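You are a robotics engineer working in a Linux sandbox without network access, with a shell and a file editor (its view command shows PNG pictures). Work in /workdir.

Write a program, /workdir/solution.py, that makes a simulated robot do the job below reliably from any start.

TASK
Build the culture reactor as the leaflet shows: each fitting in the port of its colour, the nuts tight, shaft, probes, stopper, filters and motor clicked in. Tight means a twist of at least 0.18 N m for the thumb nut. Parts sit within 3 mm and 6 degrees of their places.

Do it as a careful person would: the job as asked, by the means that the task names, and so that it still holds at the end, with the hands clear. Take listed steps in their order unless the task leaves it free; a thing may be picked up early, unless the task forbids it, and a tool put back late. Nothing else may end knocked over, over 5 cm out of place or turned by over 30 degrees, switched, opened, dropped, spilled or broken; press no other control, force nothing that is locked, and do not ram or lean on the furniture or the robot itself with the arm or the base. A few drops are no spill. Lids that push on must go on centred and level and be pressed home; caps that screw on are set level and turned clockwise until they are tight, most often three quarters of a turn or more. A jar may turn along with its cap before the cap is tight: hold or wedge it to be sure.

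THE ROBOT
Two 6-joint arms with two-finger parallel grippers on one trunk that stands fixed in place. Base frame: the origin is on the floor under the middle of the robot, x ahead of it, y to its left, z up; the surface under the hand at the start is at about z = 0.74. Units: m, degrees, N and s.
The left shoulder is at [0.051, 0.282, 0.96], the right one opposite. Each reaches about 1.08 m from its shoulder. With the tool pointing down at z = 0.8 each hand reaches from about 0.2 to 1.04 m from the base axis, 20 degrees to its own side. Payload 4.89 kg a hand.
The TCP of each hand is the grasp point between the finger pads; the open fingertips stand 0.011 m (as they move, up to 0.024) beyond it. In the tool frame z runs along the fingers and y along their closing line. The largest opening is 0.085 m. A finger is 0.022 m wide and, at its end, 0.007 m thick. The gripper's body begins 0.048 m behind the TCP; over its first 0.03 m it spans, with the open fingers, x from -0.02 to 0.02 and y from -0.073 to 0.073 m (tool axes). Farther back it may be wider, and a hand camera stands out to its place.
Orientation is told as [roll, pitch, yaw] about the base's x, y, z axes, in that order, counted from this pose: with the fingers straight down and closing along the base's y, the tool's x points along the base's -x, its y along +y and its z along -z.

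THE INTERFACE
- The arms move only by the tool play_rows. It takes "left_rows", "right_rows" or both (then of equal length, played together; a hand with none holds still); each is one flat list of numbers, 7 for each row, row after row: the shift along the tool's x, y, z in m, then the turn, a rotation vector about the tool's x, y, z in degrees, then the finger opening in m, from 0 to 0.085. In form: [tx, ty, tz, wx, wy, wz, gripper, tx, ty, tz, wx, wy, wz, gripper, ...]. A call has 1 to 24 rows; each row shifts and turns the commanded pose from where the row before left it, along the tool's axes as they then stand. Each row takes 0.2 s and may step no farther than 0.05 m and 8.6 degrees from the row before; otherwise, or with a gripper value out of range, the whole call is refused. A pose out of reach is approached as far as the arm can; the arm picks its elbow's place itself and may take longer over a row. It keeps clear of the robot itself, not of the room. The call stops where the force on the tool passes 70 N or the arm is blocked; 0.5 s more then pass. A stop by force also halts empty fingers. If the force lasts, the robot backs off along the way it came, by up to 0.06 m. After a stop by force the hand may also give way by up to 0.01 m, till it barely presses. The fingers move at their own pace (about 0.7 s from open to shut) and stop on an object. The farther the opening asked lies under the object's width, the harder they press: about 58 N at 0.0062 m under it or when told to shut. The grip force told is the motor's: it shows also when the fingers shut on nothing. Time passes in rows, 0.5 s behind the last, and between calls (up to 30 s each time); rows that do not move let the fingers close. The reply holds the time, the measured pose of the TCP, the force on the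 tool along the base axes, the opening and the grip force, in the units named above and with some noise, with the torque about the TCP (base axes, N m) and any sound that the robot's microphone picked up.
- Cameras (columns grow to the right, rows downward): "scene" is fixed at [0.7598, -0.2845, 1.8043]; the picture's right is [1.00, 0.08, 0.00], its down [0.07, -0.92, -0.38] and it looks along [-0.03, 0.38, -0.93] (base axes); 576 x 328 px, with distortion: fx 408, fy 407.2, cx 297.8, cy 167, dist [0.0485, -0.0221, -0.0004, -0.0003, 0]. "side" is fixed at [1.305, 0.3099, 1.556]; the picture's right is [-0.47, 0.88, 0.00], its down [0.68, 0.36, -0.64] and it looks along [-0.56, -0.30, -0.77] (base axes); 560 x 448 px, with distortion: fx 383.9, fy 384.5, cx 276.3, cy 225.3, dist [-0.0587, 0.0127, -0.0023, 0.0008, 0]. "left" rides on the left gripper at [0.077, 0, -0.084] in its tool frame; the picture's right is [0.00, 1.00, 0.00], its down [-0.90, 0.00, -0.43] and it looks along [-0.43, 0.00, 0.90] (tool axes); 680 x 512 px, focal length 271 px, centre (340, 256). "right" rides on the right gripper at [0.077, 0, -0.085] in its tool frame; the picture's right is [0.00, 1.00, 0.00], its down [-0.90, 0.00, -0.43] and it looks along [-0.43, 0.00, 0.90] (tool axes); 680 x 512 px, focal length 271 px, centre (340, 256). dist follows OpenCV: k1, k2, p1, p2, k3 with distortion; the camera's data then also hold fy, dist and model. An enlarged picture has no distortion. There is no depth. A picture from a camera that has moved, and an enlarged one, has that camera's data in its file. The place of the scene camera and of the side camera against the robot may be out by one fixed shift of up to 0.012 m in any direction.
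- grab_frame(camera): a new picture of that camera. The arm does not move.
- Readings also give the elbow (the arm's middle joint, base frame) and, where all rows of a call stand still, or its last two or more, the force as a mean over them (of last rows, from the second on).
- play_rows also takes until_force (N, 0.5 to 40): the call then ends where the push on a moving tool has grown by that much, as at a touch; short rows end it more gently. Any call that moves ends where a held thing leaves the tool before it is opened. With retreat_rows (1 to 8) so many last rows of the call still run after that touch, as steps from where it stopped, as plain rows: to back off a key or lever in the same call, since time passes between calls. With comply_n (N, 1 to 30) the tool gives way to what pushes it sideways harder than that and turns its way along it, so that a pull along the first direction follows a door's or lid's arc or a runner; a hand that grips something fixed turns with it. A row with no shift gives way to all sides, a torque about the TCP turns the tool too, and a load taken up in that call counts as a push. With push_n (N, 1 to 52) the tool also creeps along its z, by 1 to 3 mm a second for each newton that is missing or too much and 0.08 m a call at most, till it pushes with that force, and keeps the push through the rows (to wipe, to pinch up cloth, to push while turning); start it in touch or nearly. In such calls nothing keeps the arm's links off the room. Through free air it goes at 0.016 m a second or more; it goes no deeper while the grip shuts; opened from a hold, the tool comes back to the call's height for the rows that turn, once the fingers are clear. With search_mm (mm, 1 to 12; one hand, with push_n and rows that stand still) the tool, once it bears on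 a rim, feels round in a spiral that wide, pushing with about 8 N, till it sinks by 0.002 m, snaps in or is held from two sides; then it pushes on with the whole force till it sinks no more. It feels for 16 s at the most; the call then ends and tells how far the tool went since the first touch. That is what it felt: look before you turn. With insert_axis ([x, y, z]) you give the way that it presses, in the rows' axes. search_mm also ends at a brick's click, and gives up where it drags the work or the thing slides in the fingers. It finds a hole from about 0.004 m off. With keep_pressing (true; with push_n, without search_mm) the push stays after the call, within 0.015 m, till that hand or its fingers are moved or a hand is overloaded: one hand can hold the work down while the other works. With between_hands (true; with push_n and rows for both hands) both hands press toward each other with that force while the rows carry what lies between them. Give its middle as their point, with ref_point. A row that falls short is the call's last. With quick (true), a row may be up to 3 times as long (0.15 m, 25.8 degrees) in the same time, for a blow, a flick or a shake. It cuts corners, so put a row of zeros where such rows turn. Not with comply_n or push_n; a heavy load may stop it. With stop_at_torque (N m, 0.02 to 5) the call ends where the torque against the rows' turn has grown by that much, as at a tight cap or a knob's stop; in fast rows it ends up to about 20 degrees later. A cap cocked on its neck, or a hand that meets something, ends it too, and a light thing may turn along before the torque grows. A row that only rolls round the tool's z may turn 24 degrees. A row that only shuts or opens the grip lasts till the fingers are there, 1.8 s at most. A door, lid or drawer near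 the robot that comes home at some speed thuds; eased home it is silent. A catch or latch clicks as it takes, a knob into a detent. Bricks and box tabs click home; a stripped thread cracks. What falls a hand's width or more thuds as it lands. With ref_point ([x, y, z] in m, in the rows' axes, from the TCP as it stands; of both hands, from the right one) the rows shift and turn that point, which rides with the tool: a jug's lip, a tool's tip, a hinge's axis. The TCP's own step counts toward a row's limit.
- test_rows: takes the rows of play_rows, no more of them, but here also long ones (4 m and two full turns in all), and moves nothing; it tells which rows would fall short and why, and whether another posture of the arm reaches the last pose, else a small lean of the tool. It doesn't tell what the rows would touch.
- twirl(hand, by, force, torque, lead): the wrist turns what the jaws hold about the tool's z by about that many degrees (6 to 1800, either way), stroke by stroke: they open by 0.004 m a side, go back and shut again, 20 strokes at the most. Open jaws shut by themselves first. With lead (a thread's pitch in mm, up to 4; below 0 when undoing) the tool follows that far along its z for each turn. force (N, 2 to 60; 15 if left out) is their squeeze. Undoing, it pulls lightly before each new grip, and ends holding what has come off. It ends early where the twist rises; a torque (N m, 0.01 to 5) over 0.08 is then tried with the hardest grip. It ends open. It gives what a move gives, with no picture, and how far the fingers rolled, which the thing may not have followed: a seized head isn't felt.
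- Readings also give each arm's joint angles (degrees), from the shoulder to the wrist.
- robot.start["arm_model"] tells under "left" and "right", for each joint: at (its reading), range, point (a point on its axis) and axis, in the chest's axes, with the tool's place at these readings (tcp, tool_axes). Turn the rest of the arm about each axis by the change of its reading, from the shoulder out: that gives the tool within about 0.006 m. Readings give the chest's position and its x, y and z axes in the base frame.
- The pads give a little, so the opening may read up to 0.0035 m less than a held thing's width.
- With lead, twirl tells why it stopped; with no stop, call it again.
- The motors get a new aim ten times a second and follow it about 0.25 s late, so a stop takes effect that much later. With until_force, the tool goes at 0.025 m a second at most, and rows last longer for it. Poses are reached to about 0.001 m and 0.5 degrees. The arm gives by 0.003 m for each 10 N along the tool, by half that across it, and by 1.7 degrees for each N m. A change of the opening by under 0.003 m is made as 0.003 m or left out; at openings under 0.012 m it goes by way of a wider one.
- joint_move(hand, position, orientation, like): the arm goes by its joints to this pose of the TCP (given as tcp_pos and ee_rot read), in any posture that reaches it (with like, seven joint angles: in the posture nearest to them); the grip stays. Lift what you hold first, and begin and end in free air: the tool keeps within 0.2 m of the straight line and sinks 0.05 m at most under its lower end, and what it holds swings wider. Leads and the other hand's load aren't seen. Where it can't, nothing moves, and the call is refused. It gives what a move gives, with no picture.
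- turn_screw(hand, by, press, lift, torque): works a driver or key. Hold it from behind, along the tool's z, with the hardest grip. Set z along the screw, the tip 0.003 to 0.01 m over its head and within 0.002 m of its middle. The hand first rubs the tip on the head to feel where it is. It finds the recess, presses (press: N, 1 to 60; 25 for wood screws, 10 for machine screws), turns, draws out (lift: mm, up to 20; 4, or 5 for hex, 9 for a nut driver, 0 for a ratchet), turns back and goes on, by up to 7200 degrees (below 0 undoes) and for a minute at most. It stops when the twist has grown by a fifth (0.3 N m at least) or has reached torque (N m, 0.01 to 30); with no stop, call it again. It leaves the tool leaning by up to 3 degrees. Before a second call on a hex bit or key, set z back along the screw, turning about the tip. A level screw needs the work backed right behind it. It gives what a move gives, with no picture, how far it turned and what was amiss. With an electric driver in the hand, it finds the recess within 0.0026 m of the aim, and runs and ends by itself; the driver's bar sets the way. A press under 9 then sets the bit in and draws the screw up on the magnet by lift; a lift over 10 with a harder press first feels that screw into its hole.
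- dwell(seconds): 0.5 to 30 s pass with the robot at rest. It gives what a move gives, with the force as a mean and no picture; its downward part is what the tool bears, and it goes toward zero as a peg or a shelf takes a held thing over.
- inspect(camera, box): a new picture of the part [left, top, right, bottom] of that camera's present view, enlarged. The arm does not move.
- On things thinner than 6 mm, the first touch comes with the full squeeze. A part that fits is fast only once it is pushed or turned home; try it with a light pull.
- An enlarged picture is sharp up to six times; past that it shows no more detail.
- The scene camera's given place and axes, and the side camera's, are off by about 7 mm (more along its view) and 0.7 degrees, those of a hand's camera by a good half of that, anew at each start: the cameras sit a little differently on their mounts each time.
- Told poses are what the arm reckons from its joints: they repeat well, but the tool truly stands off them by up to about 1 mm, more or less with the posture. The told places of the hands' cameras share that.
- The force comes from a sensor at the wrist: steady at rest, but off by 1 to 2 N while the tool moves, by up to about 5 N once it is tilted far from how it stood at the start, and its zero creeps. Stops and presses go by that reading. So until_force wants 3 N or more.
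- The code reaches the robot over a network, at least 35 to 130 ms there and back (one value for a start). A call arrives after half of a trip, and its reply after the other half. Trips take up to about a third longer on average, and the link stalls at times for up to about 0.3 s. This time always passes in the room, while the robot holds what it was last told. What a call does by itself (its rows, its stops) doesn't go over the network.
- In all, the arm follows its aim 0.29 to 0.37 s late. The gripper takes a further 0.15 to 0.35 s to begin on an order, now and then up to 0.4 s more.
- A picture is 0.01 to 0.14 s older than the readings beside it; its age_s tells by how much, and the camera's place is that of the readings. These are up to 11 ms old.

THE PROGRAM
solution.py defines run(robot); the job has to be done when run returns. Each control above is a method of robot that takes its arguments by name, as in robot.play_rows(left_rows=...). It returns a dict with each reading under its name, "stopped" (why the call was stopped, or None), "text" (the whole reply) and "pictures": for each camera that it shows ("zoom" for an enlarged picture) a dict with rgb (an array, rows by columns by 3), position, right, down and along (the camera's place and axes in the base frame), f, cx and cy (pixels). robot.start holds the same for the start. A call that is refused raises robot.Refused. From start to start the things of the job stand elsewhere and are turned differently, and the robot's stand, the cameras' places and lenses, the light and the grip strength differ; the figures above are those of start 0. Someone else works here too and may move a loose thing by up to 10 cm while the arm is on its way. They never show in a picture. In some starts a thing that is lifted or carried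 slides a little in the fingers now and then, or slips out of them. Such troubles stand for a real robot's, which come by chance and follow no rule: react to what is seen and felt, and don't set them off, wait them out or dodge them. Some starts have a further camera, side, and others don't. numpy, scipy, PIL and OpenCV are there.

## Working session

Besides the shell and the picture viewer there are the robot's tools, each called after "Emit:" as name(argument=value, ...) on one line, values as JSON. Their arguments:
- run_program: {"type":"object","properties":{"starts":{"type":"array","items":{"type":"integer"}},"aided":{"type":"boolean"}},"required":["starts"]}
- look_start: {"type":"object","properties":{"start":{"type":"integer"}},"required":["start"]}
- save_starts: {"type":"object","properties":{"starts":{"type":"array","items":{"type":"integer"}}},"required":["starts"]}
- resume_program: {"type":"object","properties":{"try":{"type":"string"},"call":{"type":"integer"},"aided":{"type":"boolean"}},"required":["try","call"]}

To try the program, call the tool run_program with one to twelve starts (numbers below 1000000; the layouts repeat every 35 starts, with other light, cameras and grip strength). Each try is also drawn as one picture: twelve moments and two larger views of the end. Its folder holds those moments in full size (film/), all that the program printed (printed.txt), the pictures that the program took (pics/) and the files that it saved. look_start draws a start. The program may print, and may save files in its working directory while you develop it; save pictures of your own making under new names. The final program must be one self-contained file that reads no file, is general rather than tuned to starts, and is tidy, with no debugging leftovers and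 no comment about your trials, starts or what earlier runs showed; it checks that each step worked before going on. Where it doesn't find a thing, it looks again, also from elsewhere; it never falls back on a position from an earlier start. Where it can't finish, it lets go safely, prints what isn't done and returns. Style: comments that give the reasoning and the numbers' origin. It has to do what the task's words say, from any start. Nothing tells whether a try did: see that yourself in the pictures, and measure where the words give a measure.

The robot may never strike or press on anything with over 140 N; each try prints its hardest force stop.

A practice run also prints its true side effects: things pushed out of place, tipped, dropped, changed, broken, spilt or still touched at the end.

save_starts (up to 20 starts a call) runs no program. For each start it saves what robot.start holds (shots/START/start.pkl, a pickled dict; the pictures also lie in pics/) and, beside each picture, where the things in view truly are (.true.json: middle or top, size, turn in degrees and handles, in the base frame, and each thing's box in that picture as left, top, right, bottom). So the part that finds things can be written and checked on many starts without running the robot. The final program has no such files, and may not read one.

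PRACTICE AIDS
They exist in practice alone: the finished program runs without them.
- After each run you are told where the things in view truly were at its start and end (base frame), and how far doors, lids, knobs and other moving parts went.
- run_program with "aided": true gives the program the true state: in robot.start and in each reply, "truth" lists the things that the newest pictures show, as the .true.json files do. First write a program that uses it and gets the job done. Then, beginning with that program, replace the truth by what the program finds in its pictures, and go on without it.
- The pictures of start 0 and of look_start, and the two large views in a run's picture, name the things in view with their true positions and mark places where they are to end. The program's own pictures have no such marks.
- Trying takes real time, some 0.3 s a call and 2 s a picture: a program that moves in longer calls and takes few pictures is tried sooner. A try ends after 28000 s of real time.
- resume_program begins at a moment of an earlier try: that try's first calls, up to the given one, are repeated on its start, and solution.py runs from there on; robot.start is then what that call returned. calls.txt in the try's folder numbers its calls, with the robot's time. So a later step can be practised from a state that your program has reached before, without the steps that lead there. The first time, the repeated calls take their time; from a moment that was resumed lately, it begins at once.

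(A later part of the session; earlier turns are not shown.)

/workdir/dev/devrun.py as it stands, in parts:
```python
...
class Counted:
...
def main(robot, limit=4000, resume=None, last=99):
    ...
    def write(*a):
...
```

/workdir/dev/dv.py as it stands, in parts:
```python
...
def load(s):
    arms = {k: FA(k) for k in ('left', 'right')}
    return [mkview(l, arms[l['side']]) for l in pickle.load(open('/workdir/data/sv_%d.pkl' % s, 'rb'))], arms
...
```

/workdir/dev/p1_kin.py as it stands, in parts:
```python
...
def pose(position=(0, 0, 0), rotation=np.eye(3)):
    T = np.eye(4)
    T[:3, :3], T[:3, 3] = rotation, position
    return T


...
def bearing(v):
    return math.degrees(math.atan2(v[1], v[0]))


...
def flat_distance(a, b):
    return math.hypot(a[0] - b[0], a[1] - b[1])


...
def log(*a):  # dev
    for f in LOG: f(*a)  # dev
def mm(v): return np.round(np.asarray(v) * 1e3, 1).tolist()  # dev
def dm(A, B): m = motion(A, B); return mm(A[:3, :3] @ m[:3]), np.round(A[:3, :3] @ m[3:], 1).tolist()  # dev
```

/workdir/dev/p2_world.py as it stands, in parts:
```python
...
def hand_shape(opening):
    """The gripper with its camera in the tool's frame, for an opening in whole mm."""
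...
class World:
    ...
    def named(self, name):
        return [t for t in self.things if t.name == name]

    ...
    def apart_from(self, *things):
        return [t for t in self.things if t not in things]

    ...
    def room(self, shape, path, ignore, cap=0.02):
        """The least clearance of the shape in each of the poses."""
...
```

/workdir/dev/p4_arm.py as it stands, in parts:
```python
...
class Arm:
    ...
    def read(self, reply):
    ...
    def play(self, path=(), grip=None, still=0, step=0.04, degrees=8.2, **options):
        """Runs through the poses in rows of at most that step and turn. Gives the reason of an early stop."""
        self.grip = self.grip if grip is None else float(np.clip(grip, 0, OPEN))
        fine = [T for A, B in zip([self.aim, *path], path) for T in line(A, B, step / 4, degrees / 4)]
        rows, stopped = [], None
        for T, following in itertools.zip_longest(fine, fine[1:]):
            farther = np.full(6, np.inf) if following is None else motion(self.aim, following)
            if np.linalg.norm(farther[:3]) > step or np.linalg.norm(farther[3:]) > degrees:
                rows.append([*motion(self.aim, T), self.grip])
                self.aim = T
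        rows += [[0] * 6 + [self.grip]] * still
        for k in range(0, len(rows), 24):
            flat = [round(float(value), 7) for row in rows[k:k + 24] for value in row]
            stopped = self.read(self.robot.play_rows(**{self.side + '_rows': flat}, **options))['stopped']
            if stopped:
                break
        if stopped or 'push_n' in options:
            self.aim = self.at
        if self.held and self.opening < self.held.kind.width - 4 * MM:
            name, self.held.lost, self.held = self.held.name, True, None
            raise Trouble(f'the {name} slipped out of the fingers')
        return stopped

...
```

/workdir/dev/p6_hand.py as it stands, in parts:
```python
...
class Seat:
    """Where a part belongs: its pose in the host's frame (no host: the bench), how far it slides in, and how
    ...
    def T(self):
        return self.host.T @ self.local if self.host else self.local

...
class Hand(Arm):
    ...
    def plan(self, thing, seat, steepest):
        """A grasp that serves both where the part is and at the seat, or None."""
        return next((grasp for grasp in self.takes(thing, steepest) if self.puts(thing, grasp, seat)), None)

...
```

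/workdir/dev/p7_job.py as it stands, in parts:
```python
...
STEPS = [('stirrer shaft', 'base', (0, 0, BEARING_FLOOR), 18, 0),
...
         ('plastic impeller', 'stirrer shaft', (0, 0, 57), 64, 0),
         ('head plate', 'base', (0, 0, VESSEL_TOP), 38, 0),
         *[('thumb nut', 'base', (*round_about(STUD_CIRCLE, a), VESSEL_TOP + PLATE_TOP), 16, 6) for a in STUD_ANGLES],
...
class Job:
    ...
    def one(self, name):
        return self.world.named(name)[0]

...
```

```bash
cd /workdir/dev; cat p7_job.py devrun.py t7.py fake.py
```

```text
from p6_hand import *


# ---------------------------------------------------------------- the whole job

# Points of the bench that the left hand looks at, with its yaw and lean; the right hand's are mirrored.
SURVEY = ((0.62, 0.38, 0, -8), (0.98, 0.36, 0, 14), (0.92, 0.10, -30, 14), (0.68, 0.08, -90, -8),
          (0.42, 0.08, -150, -8), (0.40, 0.30, -150, -8))
NEAR = 0.805  # from this distance to the base's middle, the arm works all three studs with the fingers down
CLICKS = ('stirrer shaft', 'blanking stopper', 'temperature probe', 'oxygen probe', 'acidity probe', 'filter', 'motor')
FITTINGS = {'blanking stopper': ('black', 14), 'temperature probe': ('yellow', 58), 'oxygen probe': ('blue', 68),
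            'acidity probe': ('red', 68), 'vent condenser': ('orange', 38), 'air pipe': ('green', 73)}  # port, stem

# The leaflet's steps: the part, what it goes on, and its Seat. The lower rings are let go early,
# where the palm is still clear of the shaft's top, and slide down the rest.
STEPS = [('stirrer shaft', 'base', (0, 0, BEARING_FLOOR), 18, 0),
         ('steel impeller', 'stirrer shaft', (0, 0, 18), 103, 22),
         ('spacer sleeve', 'stirrer shaft', (0, 0, 37), 84, 10),
         ('plastic impeller', 'stirrer shaft', (0, 0, 57), 64, 0),
         ('head plate', 'base', (0, 0, VESSEL_TOP), 38, 0),
         *[('thumb nut', 'base', (*round_about(STUD_CIRCLE, a), VESSEL_TOP + PLATE_TOP), 16, 6) for a in STUD_ANGLES],
         ('drive coupling', 'stirrer shaft', (0, 0, 107), 14, 0),
         *[(name, 'head plate', (*round_about(PORT_CIRCLE, PORTS[port]), COLLAR_TOP - stem), stem, 0)
           for name, (port, stem) in FITTINGS.items()],
         ('filter', 'vent condenser', (0, 0, 77), 9, 0),
         ('filter', 'air pipe', (0, 0, 112), 9, 0),
         ('motor', 'head plate', (0, 0, PLATE_TOP), 36, 0)]


class Job:
    def __init__(self, robot):
        self.world = World()
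        self.hands = [Hand(robot, side, self.world) for side in ('left', 'right')]
        self.builder = None
        self.fitted = []

    def one(self, name):
        return self.world.named(name)[0]

    def use(self, hand):
        """Only one hand is over the bench at a time."""
        for other in self.hands:
            if other is not hand:
                other.park()
        return hand

    # ---- finding things

    def survey(self):
        views = []
        for hand in self.hands[::-1]:
            self.use(hand)
            for x, y, yaw, lean in SURVEY:
                distance = 0.48 / math.cos(math.radians(lean + 8))
                hand.go(viewpoint(np.array([x, y * hand.sign, TABLE]), yaw * hand.sign, lean, 8, distance), grip=OPEN)
                hand.move(still=1)
                views.append(hand.picture([140, 0, 540, 301]))  # the part of the picture that is clear of the fingers
        return views

    def take_stock(self):
        for hand in self.hands:
            hand.rise(CRUISE + 0.01 - hand.aim[2, 3])
        views = self.survey()
        self.world.things += find_big_things(views, self.world)
        wanted = [name for name, *_ in STEPS if not self.world.named(name)]
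        self.world.things += find_small_parts(wanted, views, self.world.things[1:], self.world.bench)
        log('stock', [(t.name[:5], mm(t.middle[:2])) for t in self.world.things[1:] if t.name not in RACK])  # dev
        base, rack = self.one('base'), self.one('rack')
        self.builder = min(self.hands, key=lambda hand: max(flat_distance(base.middle, hand.linkage.foot),
                                                            flat_distance(rack.middle, hand.linkage.foot) - 0.06))

    def measure_base(self, yaws):
        """Measures the base; from several sides, also how the camera sits on its mount."""
        hand, base = self.use(self.builder), self.one('base')
        top, others = base.T[:3, 3] + VESSEL_TOP * MM * UP, self.world.apart_from(base)
        outward = bearing(top - hand.linkage.foot)
        views = [hand.peer(base, top, 0.1, (0.19, 0.28)[k % 2], outward + yaw, (25, 10)[k % 2]) for k, yaw in enumerate(yaws)]
        seen = base.moved(best_poses(base, spins(base.T, range(-12, 13, 2)), views, others, shift_grid(0.015, 1.5 * MM), 1.5 * MM)[0])
        refine({seen: freedom(3 * MM, 0.3 * MM, 2)}, views, others, (2 * MM, *FINE, 0.3 * MM), [hand] if len(views) > 2 else [])
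        score = agreement(seen, views, others)[0][0]
        log('base', mm(seen.T[:3, 3]), '%.2f' % bearing(seen.T[:, 0]), dm(base.T, seen.T), 'agree %.2f' % score, dm(np.eye(4), hand.camera_fix), *[(seen, v) for v in views])  # dev
        self.world.move(base, seen.T)

    # ---- making room

    def free_spots(self, thing, ignore=()):
        """Places on the bench within reach of the building arm, the roomiest first."""
        foot, radius = self.builder.linkage.foot, thing.shape.ball[1]
        grid = np.mgrid[0.3:1:0.015, -0.5:0.6:0.015].reshape(2, -1).T
        bench = self.world.bench.astype(np.float32)
        grid = grid[[0.4 < flat_distance(p, foot) < 0.89 and cv2.pointPolygonTest(bench, p, True) > radius + 0.01 for p in grid]]
        skins = [apply(t.T, t.shape.skin[::3])[:, :2] for t in self.world.apart_from(thing, *ignore)]
        room = KDTree(np.concatenate(skins)).query(grid)[0] - radius
        merit = np.minimum(room, 0.09) - 0.05 * np.linalg.norm(grid - self.one('base').middle[:2], axis=1)
        spots = []
        for k in np.argsort(-merit):
            if room[k] > 0.006 and all(flat_distance(grid[k], spot) > 0.05 for spot in spots):
                spots.append(grid[k])
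        return spots[:16]

    def relocation(self, thing, suits, spots, stand):
        """A hand, a grasp and a seat on one of the spots that suits; with `stand`, the part ends on its end."""
        kind = thing.kind
        rest = np.eye(4) if stand or upright(thing) else next(T for T in kind.rests if abs(T[2, 2]) < 0.2)
        takes = {}
        for hand in self.hands:  # with the fingers as nearly straight down as may be
            takes[hand] = sorted(hand.takes(thing), key=lambda grasp: (thing.T @ grasp)[2, 2])[:None if stand else 6]
        for spot, hand in itertools.product(spots, sorted(self.hands, key=lambda hand: hand is not self.builder)):
            frames = np.array([standing(*spot, yaw=yaw) @ rest for yaw in ALL_ROUND])
            tried = set()
            for grasp in takes[hand]:
                for frame in hand.stances(frames, grasp, kind.width + RELEASE, 0.03, thing):
                    way = round(bearing(frame[:3, 1]) / 20) if kind.keyed or rest[2, 2] < 0.5 else 0
                    if way not in tried and suits(frame):
                        return hand, grasp, Seat(None, frame)
                    tried.add(way)
        return None

    def relocate(self, thing, suits, spots=None, stand=False):
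        """Sets the part down on a free spot in a pose that suits, if there is a way to."""
        for _ in range(2):  # the second time round, the part has been measured by the hand that is to take it
            found = self.relocation(thing, suits, spots or self.free_spots(thing), stand)
            if not found:
                return False
            hand, grasp, seat = found
            if _ == 0 or hand is not view.arm:
                view = self.use(hand).examine(thing)
        log('relocate', thing.name, hand.side, mm(seat.T[:2, 3]), 'lean %.0f' % angle(-grasp[:3, 2], UP))  # dev
        hand.pick(thing, grasp, view)
        hand.release(seat, hand.place(seat))
        hand.rise(0.04)
        return True

    def clear_away(self, things, points):
        """Moves the things to where they are well away from all the points."""
        tree = KDTree(points[:, :2])
        for thing in things:
            if not self.relocate(thing, lambda T: tree.query(apply(T, thing.shape.skin)[:, :2])[0].min() > 0.04):
                raise Trouble(f'the {thing.name} cannot be moved out of the way')

    def make_room(self, thing, suits):
        """Clears the spot with the fewest small parts on it, of those to which the part could then be moved."""
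        small = [t for t in self.world.apart_from(thing) if t.kind and t.carrier is None and t.name != 'head plate']
        everything, radius = self.world.things, thing.shape.ball[1]

        def blockers(spot):
            return [t for t in small if flat_distance(t.middle, spot) < radius + t.shape.ball[1] + 0.01]
        for spot in sorted(self.free_spots(thing, small), key=lambda spot: len(blockers(spot))):
            self.world.things = self.world.apart_from(*blockers(spot))
            found = self.relocation(thing, suits, [spot], False)
            self.world.things = everything
            if found:
                self.clear_away(blockers(spot), shift_grid(radius, 0.01) + (*spot, 0))
                return self.relocate(thing, suits, [spot])
        return False

    def could(self, thing, seat, steepest):
        """A test of whether the building hand could take the part to the seat from a given pose."""
        def test(T):
            before, thing.T = thing.T, T
            grasp = self.builder.plan(thing, seat, steepest)
            thing.T = before
            return grasp is not None
        return test

    def draw_base_near(self):
        """Finds the shortest slide that brings the base within reach, clears its way and slides it."""
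        base, foot, options = self.one('base'), self.builder.linkage.foot, []
        if flat_distance(base.middle, foot) < NEAR + 0.012:
            return
        things = [t for t in self.world.apart_from(base) if t.carrier is None]
        skins = [apply(inverse(base.T), apply(t.T, t.shape.skin[::3]))[:, :2] for t in things]
        for shift in shift_grid(0.22, 0.01):
            if NEAR - 0.04 < flat_distance(base.middle + shift, foot) < NEAR:
                way = np.linspace(0.2, 1, 5)[:, None, None] * (shift @ base.T[:3, :3])[:2]
                blockers = [t for t, skin in zip(things, skins) if within(skin - way, base.shape.box[:, :2], 0.012).any()]
                if all(t.kind for t in blockers):
                    options.append((np.linalg.norm(shift) + 0.05 * len(blockers), shift, blockers))
        if not options:
            raise Trouble('there is no room to bring the base within reach')
        _, shift, blockers = min(options, key=lambda option: option[0])
        log('draw', mm(shift), [t.name for t in blockers])  # dev
        self.clear_away(blockers, np.concatenate([apply(base.T, base.shape.skin) + k * shift for k in (0.5, 1)]))
        self.measure_base([0])
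        self.builder.drag(base, shift)

    # ---- building

    def fetch(self, thing, seat):
        """Gets the part into the building hand, in a grasp that serves for the seat."""
        hand = self.builder
        direct = self.could(thing, seat, thing.kind.lean)
        for _ in range(4):
            if direct(thing.T):
                view = self.use(hand).examine(thing)
                grasp = hand.plan(thing, seat, thing.kind.lean)
                if grasp is not None:
                    log('pick', thing.name, 'lean %.0f' % angle(-grasp[:3, 2], UP), mm(grasp[:3, 3]))  # dev
                    return hand.pick(thing, grasp, view)
            if upright(thing) or thing.kind.lean:
                moved = self.relocate(thing, direct) or self.make_room(thing, direct)
            else:  # it has to be stood on its end, and may have to be turned round for that first
                stand = Seat(None, standing(*self.free_spots(thing)[0]))
                moved = self.relocate(thing, direct, stand=True) or self.relocate(thing, self.could(thing, stand, 60))
            if not moved:
                break
        raise Trouble(f'there is no way to bring the {thing.name} to its place')

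    def fit_in(self, thing, seat):
        hand = self.builder
        if hand.held is not thing:
            self.fetch(thing, seat)
        spin = hand.place(seat)
        if thing.name in CLICKS and not hand.clicked() and angle(hand.aim[:3, 2], -UP) < 20:
            stopped = hand.push(28)
            log('  push', hand.force, stopped, hand.heard)  # dev
            hand.move([raised(hand.aim, 0)], still=1)
        hand.release(seat, spin)
        self.fitted.append(thing)
        hand.rise(0.045)
        if thing.name in CLICKS and not hand.clicked():
            hand.press(thing)
        if thing.name == 'thumb nut':
            hand.tighten(thing)
        top = apply(thing.T, (0, 0, thing.kind.length - 8 * MM))
        hand.offset_from(seat, thing, hand.look(top, max(0.025, 1.2 * thing.shape.box[1, 0])))

    def step(self, name, host, at, depth, short):
        seat = Seat(self.one(host), pose(np.array(at) * MM), depth, short)
        loose = [t for t in self.world.named(name) if t not in self.fitted]
        thing = min(loose, key=lambda t: flat_distance(t.middle, self.builder.linkage.foot))
        self.fit_in(thing, seat)

    def prepare(self):
        self.draw_base_near()
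        self.measure_base([0, 80, 150, -150, -80])

    def stages(self):
        return [self.take_stock, self.prepare, *[functools.partial(self.step, *step) for step in STEPS]]
"""dev wrapper: log to file, overlays, checkpoints"""
import faulthandler, os, pickle, sys, time, traceback, glob
import p1_kin
from p7_job import *
from dv import overlay
cv2.setNumThreads(1); np.set_printoptions(precision=2, suppress=True)
class Counted:
    truth = []
    def __init__(s, robot, n=0): s.r, s.n, s.start, s.Refused, s.t = robot, n, robot.start, robot.Refused, robot.start.get('t', 0)
    def __getattr__(s, name):
        f = getattr(s.r, name)
        def call(**k):
            s.n += 1; r = f(**k); s.t = r.get('t', s.t); s.truth = r.get('truth') or s.truth; return r
        return call
def main(robot, limit=4000, resume=None, last=99):
    faulthandler.dump_traceback_later(limit, exit=True)
    tag = os.path.basename(os.getcwd()); d = '/workdir/log/%s' % tag; os.makedirs(d, exist_ok=True); f = open(d + '/log.txt', 'w'); R = Counted(robot); count = [0]
    def write(*a):
        out = []
        for x in a:
            if isinstance(x, tuple) and len(x) == 2 and isinstance(x[1], View):
                count[0] += 1; out.append('#%d' % count[0])
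                c = [t for t in R.truth if t['name'].endswith(x[0].name)]
                if c and x is a[-1]:
                    t = min(c, key=lambda t: np.linalg.norm(t['centre'] - x[0].middle)); out.append('true-seen %s tilt %s' % (mm(t['centre'] - x[0].middle), t['tilt']))
                im = overlay(x[1], [x[0]], [t for t in job.world.things if t.name != x[0].name]); cv2.imwrite('%s/%03d.jpg' % (d, count[0]), im, [1, 85])
            else: out.append(str(x))
        print('%d/%.0fs' % (R.n, R.t), *out, file=f, flush=True)
    p1_kin.LOG[:] = [write]; first = 0
    if resume:
        job, first, R.n = pickle.load(open('/workdir/log/%s.pkl' % resume, 'rb'))
        for t in job.world.things:
            if t.name in KINDS: t.kind = KINDS[t.name]; t.shape = t.kind.shape
            if t.name == 'base': t.shape = base_shape()
        for h in job.hands: h.robot = R
    else: job = Job(R)
    try:
        for k, stage in list(enumerate(job.stages()))[first:last + 1]:
            write('== stage', k, getattr(stage, 'args', [''])[0], 'cpu %.0f' % time.process_time()); stage()
            for h in job.hands: h.robot = None
            pickle.dump((job, k + 1, R.n), open('%s/%d.pkl' % (d, k + 1), 'wb'))
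            for h in job.hands: h.robot = R
    except Exception: write(traceback.format_exc()[-900:])
    write('end cpu %.0f' % time.process_time())
"""offline planning check on a saved survey: which parts can go in directly, which need relocation"""
from dv import *
from p7_job import *
import p1_kin
from fake import Fake
cv2.setNumThreads(1)
def stock(s):
    job = Job(Fake(s))
    try: job.world.things, job.world.bench = pickle.load(open('/workdir/data/w_%d.pkl' % s, 'rb'))
    except FileNotFoundError:
        V, arms = load(s); w = job.world; w.things += find_big_things(V, w)
        w.things += find_small_parts([n for n, *_ in STEPS if not w.named(n)], V, w.things[1:], w.bench); pickle.dump((w.things, w.bench), open('/workdir/data/w_%d.pkl' % s, 'wb'))
    for t in job.world.things:
        if t.name in KINDS: t.kind = KINDS[t.name]; t.shape = t.kind.shape
    return job
class Blank:
    def __init__(s, arm): s.arm = arm
def dry(job):
    H = Hand
    H.picture = lambda s, box: Blank(s); H.fit = lambda s, t, v: 1; H.study_hold = lambda s: None; H.sight = lambda s, seat: None; H.offset_from = lambda s, *a: (0, 1); H.clicked = lambda s: False
    H.examine = lambda s, t: s.peer(t, t.middle, .03, .16 + t.shape.ball[1])
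    def mb(s, yaws):
        h, b = s.use(s.builder), s.one('base'); top = b.T[:3, 3] + .11 * UP
        for k, y in enumerate(yaws): h.peer(b, top, .1, (.19, .28)[k % 2], bearing(top - h.linkage.foot) + y, (25, 10)[k % 2])
    Job.measure_base = mb
    pick = H.pick
    def pk(s, t, g, v): s.robot.width = t.kind.width; return pick(s, t, g, v)
    if not hasattr(H, 'patched'): H.pick = pk; H.patched = 1
    b, r = job.one('base'), job.one('rack')
    job.builder = min(job.hands, key=lambda h: max(flat_distance(b.middle, h.linkage.foot), flat_distance(r.middle, h.linkage.foot) - .06))
    for h in job.hands: h.rise(1.13 - h.aim[2, 3])
    for k, st in list(enumerate(job.stages()))[1:]: st()
if __name__ == '__main__':
    for s in map(int, sys.argv[1:]):
        job = stock(s); out = []; t0 = time.process_time()
        p1_kin.LOG[:] = [lambda *a: out.append(' '.join(map(str, a[1:3] if a[0] == 'pick' else a))) if a[0] in ('relocate', 'draw') or a[0] == 'pick' and a[2] != 'lean 0' else None]
        try: dry(job)
        except Trouble as e: out.append('TROUBLE ' + str(e))
        print(s, job.builder.side, 'cpu %.0f rows %d' % (time.process_time() - t0, job.builder.robot.n), ' | '.join(out))
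"""stub robot: checks row limits and reach only"""
import pickle
from p1_kin import *
class Fake:
    class Refused(Exception): pass
    def __init__(s, start=0):
        s.start = pickle.load(open('/workdir/shots/%d/start.pkl' % start, 'rb')); s.r = {k: v for k, v in s.start.items() if k != 'pictures'}; s.r['stopped'] = None; s.r['text'] = ''
        s.T = {h: pose(s.r[h + '_tcp_pos'], Rotation.from_euler('xyz', s.r[h + '_ee_rot'], degrees=True).as_matrix() @ FINGERS_DOWN) for h in ('left', 'right')}; s.n = 0; s.width = 0
    def play_rows(s, **k):
        for h, sg in (('left', 1), ('right', -1)):
            if h + '_rows' in k:
                rows = np.reshape(k[h + '_rows'], (-1, 7)); assert 1 <= len(rows) <= 24
                for r in rows:
                    assert np.linalg.norm(r[:3]) <= .05 and np.linalg.norm(r[3:6]) <= (24 if np.abs(r[[0, 1, 2, 3, 4]]).max() == 0 else 8.6) and 0 <= r[6] <= .085, r
                    s.T[h] = s.T[h] @ pose(r[:3], Rotation.from_rotvec(r[3:6], degrees=True).as_matrix()); s.n += 1
                    q = Linkage((.06, .42 * sg, .96)).joints(s.T[h])[0][0]; assert q[2] > .1 and abs(q[5]) < 2.97, q
                s.r[h + '_tcp_pos'] = s.T[h][:3, 3]; s.r[h + '_ee_rot'] = Rotation.from_matrix(s.T[h][:3, :3] @ FINGERS_DOWN).as_euler('xyz', degrees=True); s.r[h + '_opening'] = r[6] or s.width
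        return dict(s.r)
    def inspect(s, camera, box): return dict(pictures=dict(zoom=s.start['pictures'][camera]))
    def twirl(s, **k): return dict(s.r, stopped='torque')
```

```bash
cd /workdir; cat log/013_start9/log.txt | cut -c1-700 | head -8; ls runs/013_start9 runs/013_start26; tail -8 runs/013_start26/calls.txt | cut -c1-400; cat dev/dv.py; cat dev/mont.py dev/tr.py
```

```text
0/0s == stage 0  cpu 0
40/52s stock [('base', [724.4, 30.6]), ('head ', [1065.5, 129.2]), ('rack', [528.2, -97.4]), ('leafl', [942.7, -204.3]), ('holde', [459.9, 27.5]), ('motor', [397.3, -97.2]), ('space', [923.8, 145.6]), ('drive', [465.0, 106.2]), ('filte', [503.0, 33.6]), ('plast', [728.7, 194.1]), ('thumb', [632.9, 170.6]), ('thumb', [876.9, 188.2]), ('filte', [319.9, -62.5]), ('thumb', [801.6, 256.7]), ('blank', [333.6, 79.3]), ('steel', [881.0, -56.6])]
40/52s == stage 1  cpu 28
56/107s base [723.7, 30.4, 740.0] -95.96 ([-0.7, -0.2, -0.0], [0.0, 0.0, 0.0]) agree 0.68 ([-1.6, 0.8, -0.4], [-0.2, 0.3, -0.1]) #1 #2 #3 #4 #5 true-seen [-0.7, 0.6, 0.0] tilt 0
56/107s == stage 2 stirrer shaft cpu 29
59/111s fit stirrer shaft [477.9, -89.8, 804.5] tilt 0.1 agree 0.21 #6 true-seen [-2.9, -11.2, -0.5] tilt 0
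59/111s Traceback (most recent call last):
  File "/workdir/dev/devrun.py", line 39, in main
runs/013_start26:
calls.txt
film
film.png
pics
printed.txt
solution.py

runs/013_start9:
calls.txt
film
film.png
pics
printed.txt
solution.py
270 457.9 s play_rows
271 461.0 s play_rows
272 462.3 s play_rows
273 463.2 s play_rows
274 463.3 s inspect
275 465.2 s play_rows
276 466.6 s play_rows
277 468.1 s play_rows
"""offline helpers"""
import pickle, time, sys
from p5_survey import *
from mont import mont
from tr import truth
class FA:
    def __init__(s, side): s.side = side; s.camera_fix = np.eye(4); s.opening = .085; s.at = np.eye(4)
def mkview(l, arm):
    arm.at, arm.opening = l['at'], l['opening']; T = l['told']
    return View(dict(position=T[:3, 3], right=T[:3, 0], down=T[:3, 1], along=T[:3, 2], f=l['f'], cx=l['centre'][0], cy=l['centre'][1], rgb=cv2.imdecode(l['jpg'], 1)), arm)
def load(s):
    arms = {k: FA(k) for k in ('left', 'right')}
    return [mkview(l, arms[l['side']]) for l in pickle.load(open('/workdir/data/sv_%d.pkl' % s, 'rb'))], arms
def overlay(v, things, others=(), k=1, gap=None):
    im = cv2.resize(np.ascontiguousarray(v.rgb[:, :, ::-1]), None, fx=k, fy=k, interpolation=cv2.INTER_CUBIC)
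    for t in things:
        for u in v.outline(t, [o for o in [*things, *others] if o is not t], gap or 7 * v.pixel(t.middle) / k)[1]:
            cv2.circle(im, tuple(np.round(((u + .5) * k - .5) * 16).astype(int).tolist()), 10, (255, 0, 255), -1, cv2.LINE_AA, 4)
    return im
def fixtxt(a): return '%s mm %s deg' % (np.round(a.camera_fix[:3, 3] * 1e3, 1), np.round(Rotation.from_matrix(a.camera_fix[:3, :3]).as_rotvec(degrees=True), 2))
import sys,cv2,numpy as np
def mont(ims,cols,w=None,out='/workdir/tmp/a.png',labels=None):
    ims=[cv2.imread(i) if isinstance(i,str) else i for i in ims]
    w=w or ims[0].shape[1]; h=int(ims[0].shape[0]*w/ims[0].shape[1])
    o=[]
    for k,i in enumerate(ims):
        s=min(w/i.shape[1],h/i.shape[0]); j=cv2.resize(i,(int(i.shape[1]*s),int(i.shape[0]*s)),interpolation=cv2.INTER_AREA if s<1 else cv2.INTER_CUBIC)
        c=np.zeros((h,w,3),np.uint8); c[:j.shape[0],:j.shape[1]]=j
        if labels: cv2.putText(c,str(labels[k]),(4,16),0,0.5,(0,255,255),1,cv2.LINE_AA)
        o.append(c)
    while len(o)%cols: o.append(np.zeros((h,w,3),np.uint8))
    cv2.imwrite(out,np.vstack([np.hstack(o[r:r+cols]) for r in range(0,len(o),cols)]))
if __name__=='__main__':
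    fs=sys.argv[3:]
    mont(fs,int(sys.argv[1]),int(sys.argv[2]),labels=[f.split('/')[-1][:-4] for f in fs])
import json,glob
def truth(s):
    out={}
    for f in glob.glob('/workdir/shots/%d/pics/*.true.json'%s):
        t=json.load(open(f)); t=t if isinstance(t,list) else t.get('things',t)
        for x in t: out[(x['name'],tuple(x['centre']))]=x
    return list(out.values())
```

View /workdir/log/013_start9/006.jpg

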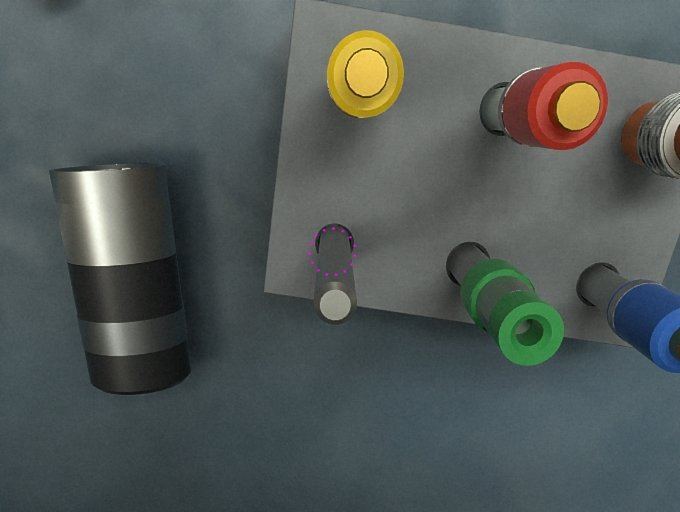

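View /workdir/log/013_start26/041.jpg

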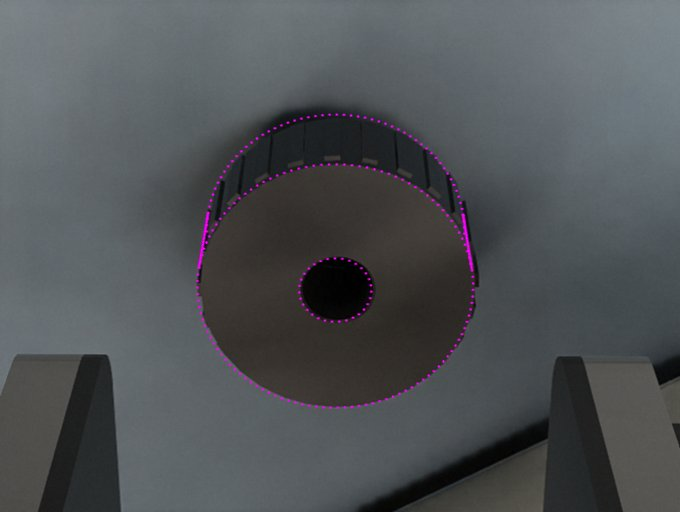

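```bash
cd /workdir; cat runs/013_start26/printed.txt | tail -5 | cut -c1-300; ls runs/013_start26/film; cat > /tmp/a.py <<'E'
import sys; sys.path.insert(0,'/workdir/dev')
from p7_job import *
import pickle
job,k,n=pickle.load(open('/workdir/log/013_start26/8.pkl','rb'))
w=job.world; h=job.builder
for t in w.things: print(t.name, mm(t.T[:3,3]), round(bearing(t.T[:,0])), t.carrier and t.carrier.name)
nut=min(w.named('thumb nut'),key=lambda t:flat_distance(t.middle,(.733,.267)))
seat=Seat(job.one('base'), pose(np.array(STEPS[6][2])*MM),16,6)
g=h.plan(nut,seat,0); T=nut.T@g; print(T, h.room(T[None],.035,[nut]))
for t in w.things:
    r=w.room(hand_shape(35),T[None],w.apart_from(t))
    if r[0]<.02: print(t.name,r)
E
python /tmp/a.py
```

```text
00_0s.png
01_26s.png
02_44s.png
03_91s.png
04_115s.png
05_137s.png
06_176s.png
07_210s.png
08_260s.png
09_322s.png
10_381s.png
11_468s.png
robot [0.0, 0.0, 0.0] 0 None
base [824.5, 192.9, 739.5] -40 None
head plate [824.5, 192.9, 849.5] -40 base
rack [806.0, -92.9, 740.0] -132 None
leaflet [1071.9, 107.5, 740.0] -135 None
holder [640.9, 17.4, 740.0] -135 None
stirrer shaft [824.1, 192.8, 766.1] -100 base
air pipe [823.5, -108.6, 744.0] -132 rack
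oxygen probe [854.1, -74.2, 744.0] -132 rack
temperature probe [757.8, -111.7, 744.0] -132 rack
acidity probe [788.4, -77.3, 744.0] -132 rack
vent condenser [819.0, -43.0, 744.0] -132 rack
motor [682.8, -172.1, 759.3] -156 None
drive coupling [729.6, -158.1, 740.0] 0 None
plastic impeller [824.1, 192.8, 823.1] -120 stirrer shaft
filter [615.6, -52.2, 752.5] -67 None
thumb nut [733.1, 268.1, 740.0] 0 None
blanking stopper [554.0, 139.2, 749.0] 20 None
thumb nut [872.5, 249.2, 855.5] -10 base
thumb nut [762.9, 382.2, 740.0] 0 None
spacer sleeve [824.1, 192.8, 803.1] 20 stirrer shaft
steel impeller [824.1, 192.8, 784.1] 0 stirrer shaft
filter [518.6, -126.1, 752.5] -146 None
[[-0.34194964  0.93971828  0.          0.73314936]
 [ 0.93971828  0.34194964  0.          0.2681449 ]
 [ 0.          0.         -1.          0.76903473]
 [ 0.          0.          0.          1.        ]] [0.00775853]
robot [0.00775853]
base [0.00775853]
head plate [0.00775853]
rack [0.00775853]
leaflet [0.00775853]
holder [0.00775853]
stirrer shaft [0.00775853]
air pipe [0.00775853]
oxygen probe [0.00775853]
temperature probe [0.00775853]
acidity probe [0.00775853]
vent condenser [0.00775853]
motor [0.00775853]
drive coupling [0.00775853]
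plastic impeller [0.00775853]
filter [0.00775853]
thumb nut [0.0045]
blanking stopper [0.00775853]
thumb nut [0.00775853]
thumb nut [0.00775853]
spacer sleeve [0.00775853]
steel impeller [0.00775853]
filter [0.00775853]
```

View /workdir/runs/013_start26/film.png

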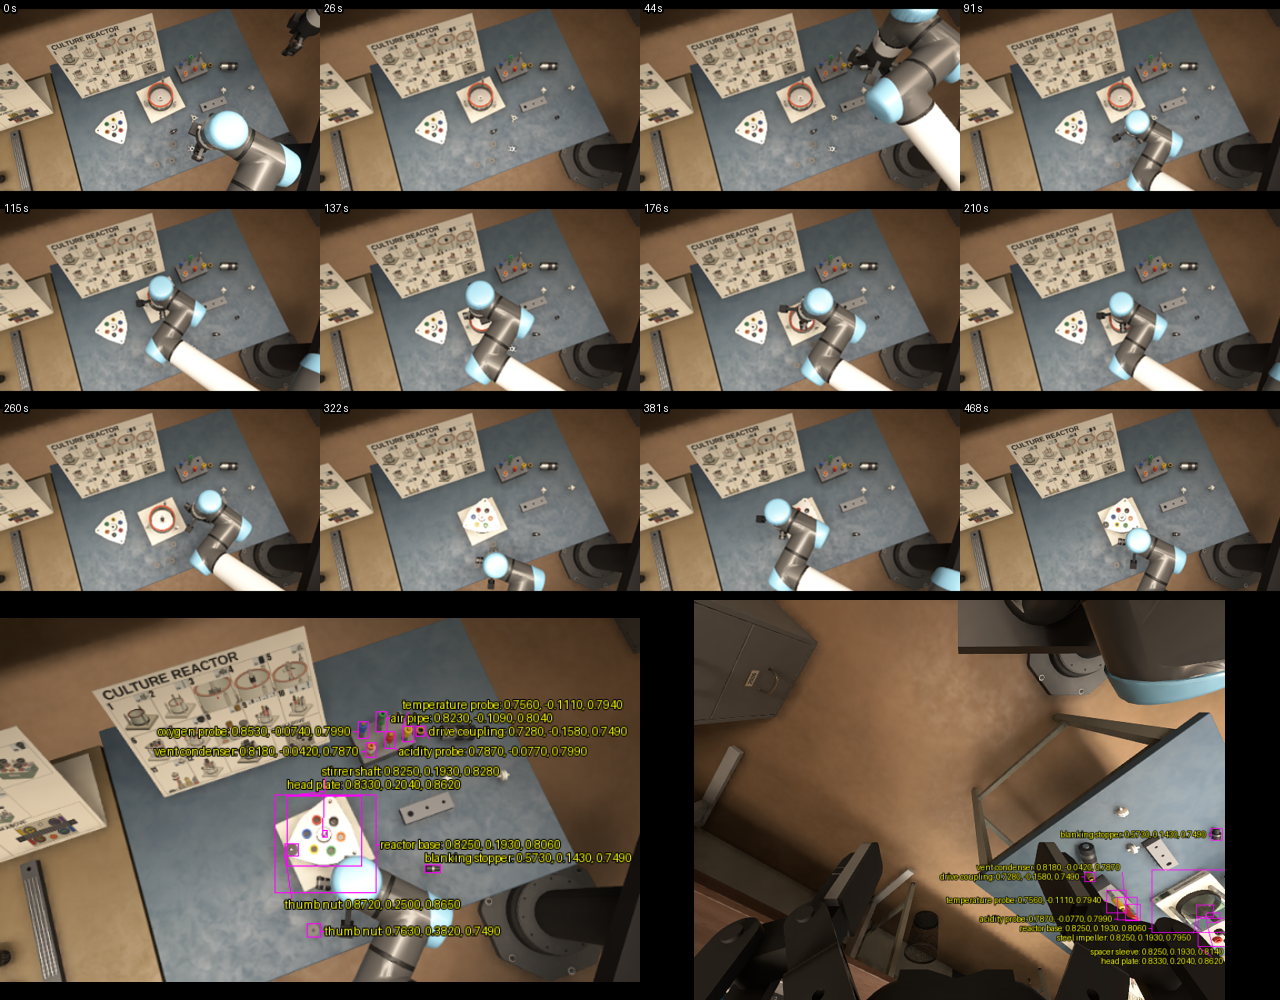

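```bash
cd /workdir; grep -E "down|grip|hold|sight" log/013_start26/log.txt | cut -c1-150 | sed -n 1,60p; python - <<'E'
import re
s=open('/workdir/dev/p4_arm.py').read()
s=s.replace("""        if stopped or 'push_n' in options:
""","""        if stopped: log('    stop', mm(self.at[:3, 3]), 'aim', dm(self.at, self.aim)[0], self.force, self.torque, stopped[:90])  # dev
        if stopped or 'push_n' in options:
""")
open('/workdir/dev/p4_arm.py','w').write(s)
E
cat > solution.py <<'E'
import sys; sys.path.insert(0, '/workdir/dev')
import devrun
def run(robot): devrun.main(robot, 900, resume='013_start26/8', last=8)
E
```

```text
40/51s stock [('base', [876.7, 103.5]), ('head ', [1017.9, 300.9]), ('rack', [806.0, -92.9]), ('leafl', [1139.1, 39.6]), ('holde', [640.9, 17.4]), ('m
49/90s grip 17.9 ([-0.7, 0.1, -0.1], [0.1, 0.0, -0.2]) [ 0.  -0.3  0.9]
53/94s hold 0.46 ([-0.6, 1.3, 0.4], [-0.6, 0.5, -4.2]) slid 0.45 ([-0.4, 1.4, 0.6], [-0.5, 0.4, -4.1]) #3 true-seen [1.8, 0.3, 1.7] tilt 90
54/95s   down 12.0 ([0.1, -0.2, 12.8], [0.2, -0.3, -0.1]) [-0.2 -0.3  0.3] None 
55/96s   down 3.0 ([0.2, -0.1, 2.5], [-0.1, 0.1, -0.1]) [-0.1 -0.2  0.2] None 
56/98s   down -2.5 ([0.3, -0.1, -1.0], [-0.1, 0.1, -0.1]) [-0.1  0.3  3.2] None 
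94/165s grip 9.9 ([0.7, -0.2, -0.5], [-0.1, 0.2, 0.3]) [0.5 0.2 1.1]
100/173s hold 0.77 ([3.3, 1.1, -0.2], [0.8, -1.7, -0.1]) slid 0.79 ([3.2, 1.1, -0.5], [0.8, -1.8, -0.5]) #12 true-seen [-0.6, 0.6, 0.8] tilt 3
102/174s sight base ([0.2, 0.2, -0.4], [0.0, 0.0, -0.0]) agree 0.76 #13 true-seen [-0.3, -0.2, 0.4] tilt 0
103/176s   down 30.0 ([-0.5, 0.2, 30.2], [0.1, 0.1, -0.1]) [-0.6 -0.1 -0.1] None 
104/177s   down 21.0 ([0.6, 0.4, 20.8], [0.1, -0.0, -0.1]) [ 0.   0.3 -0.2] None 
105/179s   down -2.5 ([-0.1, 0.1, -0.6], [0.1, 0.1, -0.1]) [ 0.5 -0.4 -0.8] stopped in row 1 (left hand): the force on the tool changed by as much as 
119/196s grip 17.9 ([-0.1, 0.2, 0.0], [0.0, 0.0, -0.3]) [0.  0.  0.6]
124/202s hold 0.48 ([0.2, -0.1, -0.1], [-0.3, 0.2, -0.1]) slid 0.48 ([-0.0, -0.2, -0.3], [-0.5, 0.5, -0.1]) #17 true-seen [-0.0, 0.6, 0.5] tilt 0
126/203s sight stirrer shaft ([-0.1, 0.0, -0.2], [0.0, 0.0, -0.0]) agree 0.81 #18 true-seen [-0.2, -0.2, 1.1] tilt 0
127/204s   down 115.0 ([0.4, -0.3, 115.5], [0.0, -0.2, 0.0]) [ 0.1 -0.1  0.1] None 
128/206s   down 106.0 ([0.4, -0.1, 106.1], [0.0, -0.2, 0.0]) [-0.6 -0.2  0. ] None 
129/210s   down 19.5 ([0.2, -0.2, 19.7], [0.2, 0.5, 0.0]) [ 0.  -0.2  0.8] None 
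144/229s grip 16.3 ([-0.1, 0.3, -0.3], [-0.3, -0.2, 0.3]) [-0.1 -0.3  0.3]
148/234s hold 0.88 ([0.4, -0.4, 0.0], [0.1, -0.1, 0.0]) slid 0.88 ([0.4, -0.4, 0.0], [0.1, -0.1, 0.0]) #22 true-seen [-0.5, 0.8, 0.4] tilt 0
150/235s sight stirrer shaft ([0.0, 0.1, -0.2], [0.0, 0.0, -0.0]) agree 0.86 #23 true-seen [-0.3, -0.3, 1.3] tilt 0
151/236s   down 96.0 ([0.5, -0.6, 96.3], [-0.2, 0.0, -0.2]) [-0.3  0.2  0.3] None 
152/238s   down 87.0 ([0.1, 0.2, 87.0], [0.2, 0.2, 0.3]) [-0.1  0.2  0.3] None 
153/242s   down 7.5 ([-0.1, -0.1, 8.6], [-0.2, 0.0, -0.2]) [-0.1 -0.5  0.6] stopped in row 2 (left hand): the force on the tool changed by as much as 
168/259s grip 16.8 ([-0.1, 0.1, 0.2], [-0.2, -0.1, 0.4]) [-0.2 -0.4  0.6]
173/265s hold 0.53 ([0.4, -0.0, -0.0], [-0.2, -0.4, -1.1]) slid 0.54 ([0.4, -0.2, -0.2], [-0.4, -0.5, -1.1]) #27 true-seen [3.4, 0.5, 1.2] tilt 0
175/266s sight stirrer shaft ([-0.3, -0.1, -0.1], [0.0, 0.0, 0.0]) agree 0.63 #28 true-seen [0.0, -0.2, 1.4] tilt 0
176/267s   down 76.0 ([0.3, -0.5, 75.7], [-0.1, -0.4, -0.3]) [-0.2 -0.1  0.1] None 
177/268s   down 67.0 ([-0.2, 0.9, 67.7], [0.1, 0.3, 0.2]) [-0.5 -0.5  0.2] None 
178/272s   down -2.5 ([-0.1, -0.2, -0.1], [0.3, -0.1, 0.2]) [-0.1 -0.4  0.9] stopped in row 2 (left hand): the force on the tool changed by as much as
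193/292s grip 32.0 ([0.1, -0.4, -0.5], [-0.5, -0.1, -0.3]) [-0.1 -0.3  0.2]
199/305s hold 0.78 ([-0.1, -0.3, 0.2], [-0.1, 0.3, -0.0]) slid 0.79 ([-0.2, -0.2, 0.7], [0.0, 0.4, -0.0]) #32 true-seen [0.5, -0.2, -0.3] tilt 0
201/306s sight base ([-0.7, 0.2, 0.0], [0.0, 0.0, -0.1]) agree 0.98 #33 true-seen [0.3, -0.4, 0.4] tilt 0
202/307s   down 50.0 ([0.0, -0.0, 49.6], [-0.1, -0.1, 0.0]) [-0.4 -0.4 -2.6] None 
203/308s   down 41.0 ([-0.2, -0.1, 41.0], [-0.1, -0.0, 0.1]) [-0.3 -0.7 -1.9] None 
204/311s   down -2.5 ([-0.3, 0.1, 0.0], [0.2, 0.1, 0.1]) [-0.1  0.1  2.3] None 
218/328s grip 25.9 ([-0.6, -0.9, -0.3], [-0.2, -0.1, 0.2]) [-0.4 -0.7  0.6]
223/334s hold 0.72 ([-0.0, -0.4, -0.7], [-0.3, -0.1, 0.0]) slid 0.76 ([0.2, -1.7, -1.8], [-1.7, -0.3, 0.0]) #37 true-seen [-0.1, 0.6, 0.7] tilt 0
225/335s sight base ([-0.2, -0.5, -0.1], [0.0, 0.0, -0.2]) agree 0.71 #38 true-seen [0.5, 0.1, 0.5] tilt 0
226/336s   down 28.0 ([0.5, 0.3, 27.8], [-0.3, -0.1, -0.3]) [ 0.1  0.1 -0.2] None 
227/337s   down 19.0 ([-0.4, -0.0, 18.9], [0.2, 0.1, 0.2]) [-0.1 -0.4  0.3] None 
228/339s   down 3.5 ([-0.2, -0.0, 5.6], [-0.1, -0.1, -0.2]) [-0.1 -0.6  1. ] stopped in row 1 (left hand): the force on the tool changed by as much as
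left_gripper_force: 0.0
right_gripper_force: 0.0
```

Emit:
resume_program(try="013_start26", call=265, aided=true)

```text
start 26: the program ran to its end; ended at 470 s after 12 calls; force stops 0; side effects: none; picture: runs/014_start26/film.png
truly, at the start (base frame, m): reactor base middle [0.876, 0.104, 0.806], turned -38.0 degrees; steel impeller middle [0.649, 0.251, 0.75], turned -67.0 degrees; spacer sleeve middle [0.514, 0.029, 0.75], turned 106.0 degrees; plastic impeller middle [0.699, 0.116, 0.75], turned -26.0 degrees; drive coupling middle [0.728, -0.158, 0.749], turned -143.0 degrees; head plate middle [1.017, 0.301, 0.752], turned -179.0 degrees; air pipe middle [0.823, -0.109, 0.804], turned -132.0 degrees; vent condenser middle [0.818, -0.042, 0.787], turned -132.0 degrees; stirrer shaft middle [0.792, -0.143, 0.804], turned -132.0 degrees; thumb nut middle [0.763, 0.382, 0.749], turned -77.0 degrees; thumb nut middle [0.733, 0.268, 0.749], turned -38.0 degrees; thumb nut middle [0.71, 0.336, 0.749], turned 169.0 degrees; acidity probe middle [0.787, -0.077, 0.799], turned -132.0 degrees; oxygen probe middle [0.853, -0.074, 0.799], turned -132.0 degrees; temperature probe middle [0.756, -0.111, 0.794], turned -132.0 degrees; blanking stopper middle [0.756, 0.213, 0.749], turned -167.0 degrees
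truly, at the end (base frame, m): reactor base middle [0.825, 0.193, 0.806], turned -40.0 degrees; steel impeller middle [0.825, 0.193, 0.795], turned -64.0 degrees; spacer sleeve middle [0.825, 0.193, 0.814], turned 111.0 degrees; plastic impeller middle [0.828, 0.194, 0.834], turned -3.0 degrees; drive coupling middle [0.728, -0.158, 0.749], turned -143.0 degrees; head plate middle [0.833, 0.204, 0.862], turned -40.0 degrees; air pipe middle [0.823, -0.109, 0.804], turned -132.0 degrees; vent condenser middle [0.818, -0.042, 0.787], turned -132.0 degrees; stirrer shaft middle [0.825, 0.193, 0.828], turned -100.0 degrees; thumb nut middle [0.763, 0.382, 0.749], turned -77.0 degrees; thumb nut middle [0.733, 0.268, 0.749], turned -38.0 degrees; thumb nut middle [0.872, 0.25, 0.865], turned 126.0 degrees; acidity probe middle [0.787, -0.077, 0.799], turned -132.0 degrees; oxygen probe middle [0.853, -0.074, 0.799], turned -132.0 degrees; temperature probe middle [0.756, -0.111, 0.794], turned -132.0 degrees; blanking stopper middle [0.573, 0.143, 0.749], turned -66.0 degrees
```

```bash
cd /workdir; cut -c1-260 log/014_start26/log.txt | head -8; python - <<'E'
import sys; sys.path.insert(0,'/workdir/dev')
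from mont import mont
import glob
print(glob.glob('/workdir/runs/014_start26/pics/*'), glob.glob('/workdir/runs/014_start26/film/*'))
E
```

```text
265/451s == stage 8 thumb nut cpu 1
269/458s fit thumb nut [733.3, 267.4, 749.0] tilt 0.0 agree 0.64 #1 true-seen [-0.3, 0.6, 0.0] tilt 0
269/458s pick thumb nut lean 0 [0.0, 0.0, 29.0]
274/465s fit thumb nut [733.3, 267.4, 748.6] tilt 0.0 agree 0.71 #2 true-seen [-0.3, 0.6, 0.4] tilt 0
276/468s     stop [733.7, 267.5, 772.9] aim [-0.3, 0.1, -4.3] [-1.2  0.5  1.6] [-0.12 -0.17 -0.03] stopped in row 1 (left hand): the force on the tool changed by as much as was asked; the c
277/470s Traceback (most recent call last):
  File "/workdir/dev/devrun.py", line 39, in main
    write('== stage', k, getattr(stage, 'args', [''])[0], 'cpu %.0f' % time.process_time()); stage()
['/workdir/runs/014_start26/pics/314_zoom.json', '/workdir/runs/014_start26/pics/314_zoom.png', '/workdir/runs/014_start26/pics/309_zoom.json', '/workdir/runs/014_start26/pics/309_zoom.png', '/workdir/runs/014_start26/pics/305_zoom.json', '/workdir/runs/014_start26/pics/305_zoom.png'] ['/workdir/runs/014_start26/film/02_44s.png', '/workdir/runs/014_start26/film/04_115s.png', '/workdir/runs/014_start26/film/10_381s.png', '/workdir/runs/014_start26/film/06_176s.png', '/workdir/runs/014_start26/film/03_91s.png', '/workdir/runs/014_start26/film/08_260s.png', '/workdir/runs/014_start26/film/05_137s.png', '/workdir/runs/014_start26/film/09_322s.png', '/workdir/runs/014_start26/film/00_0s.png', '/workdir/runs/014_start26/film/11_470s.png', '/workdir/runs/014_start26/film/07_210s.png', '/workdir/runs/014_start26/film/01_26s.png']
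```

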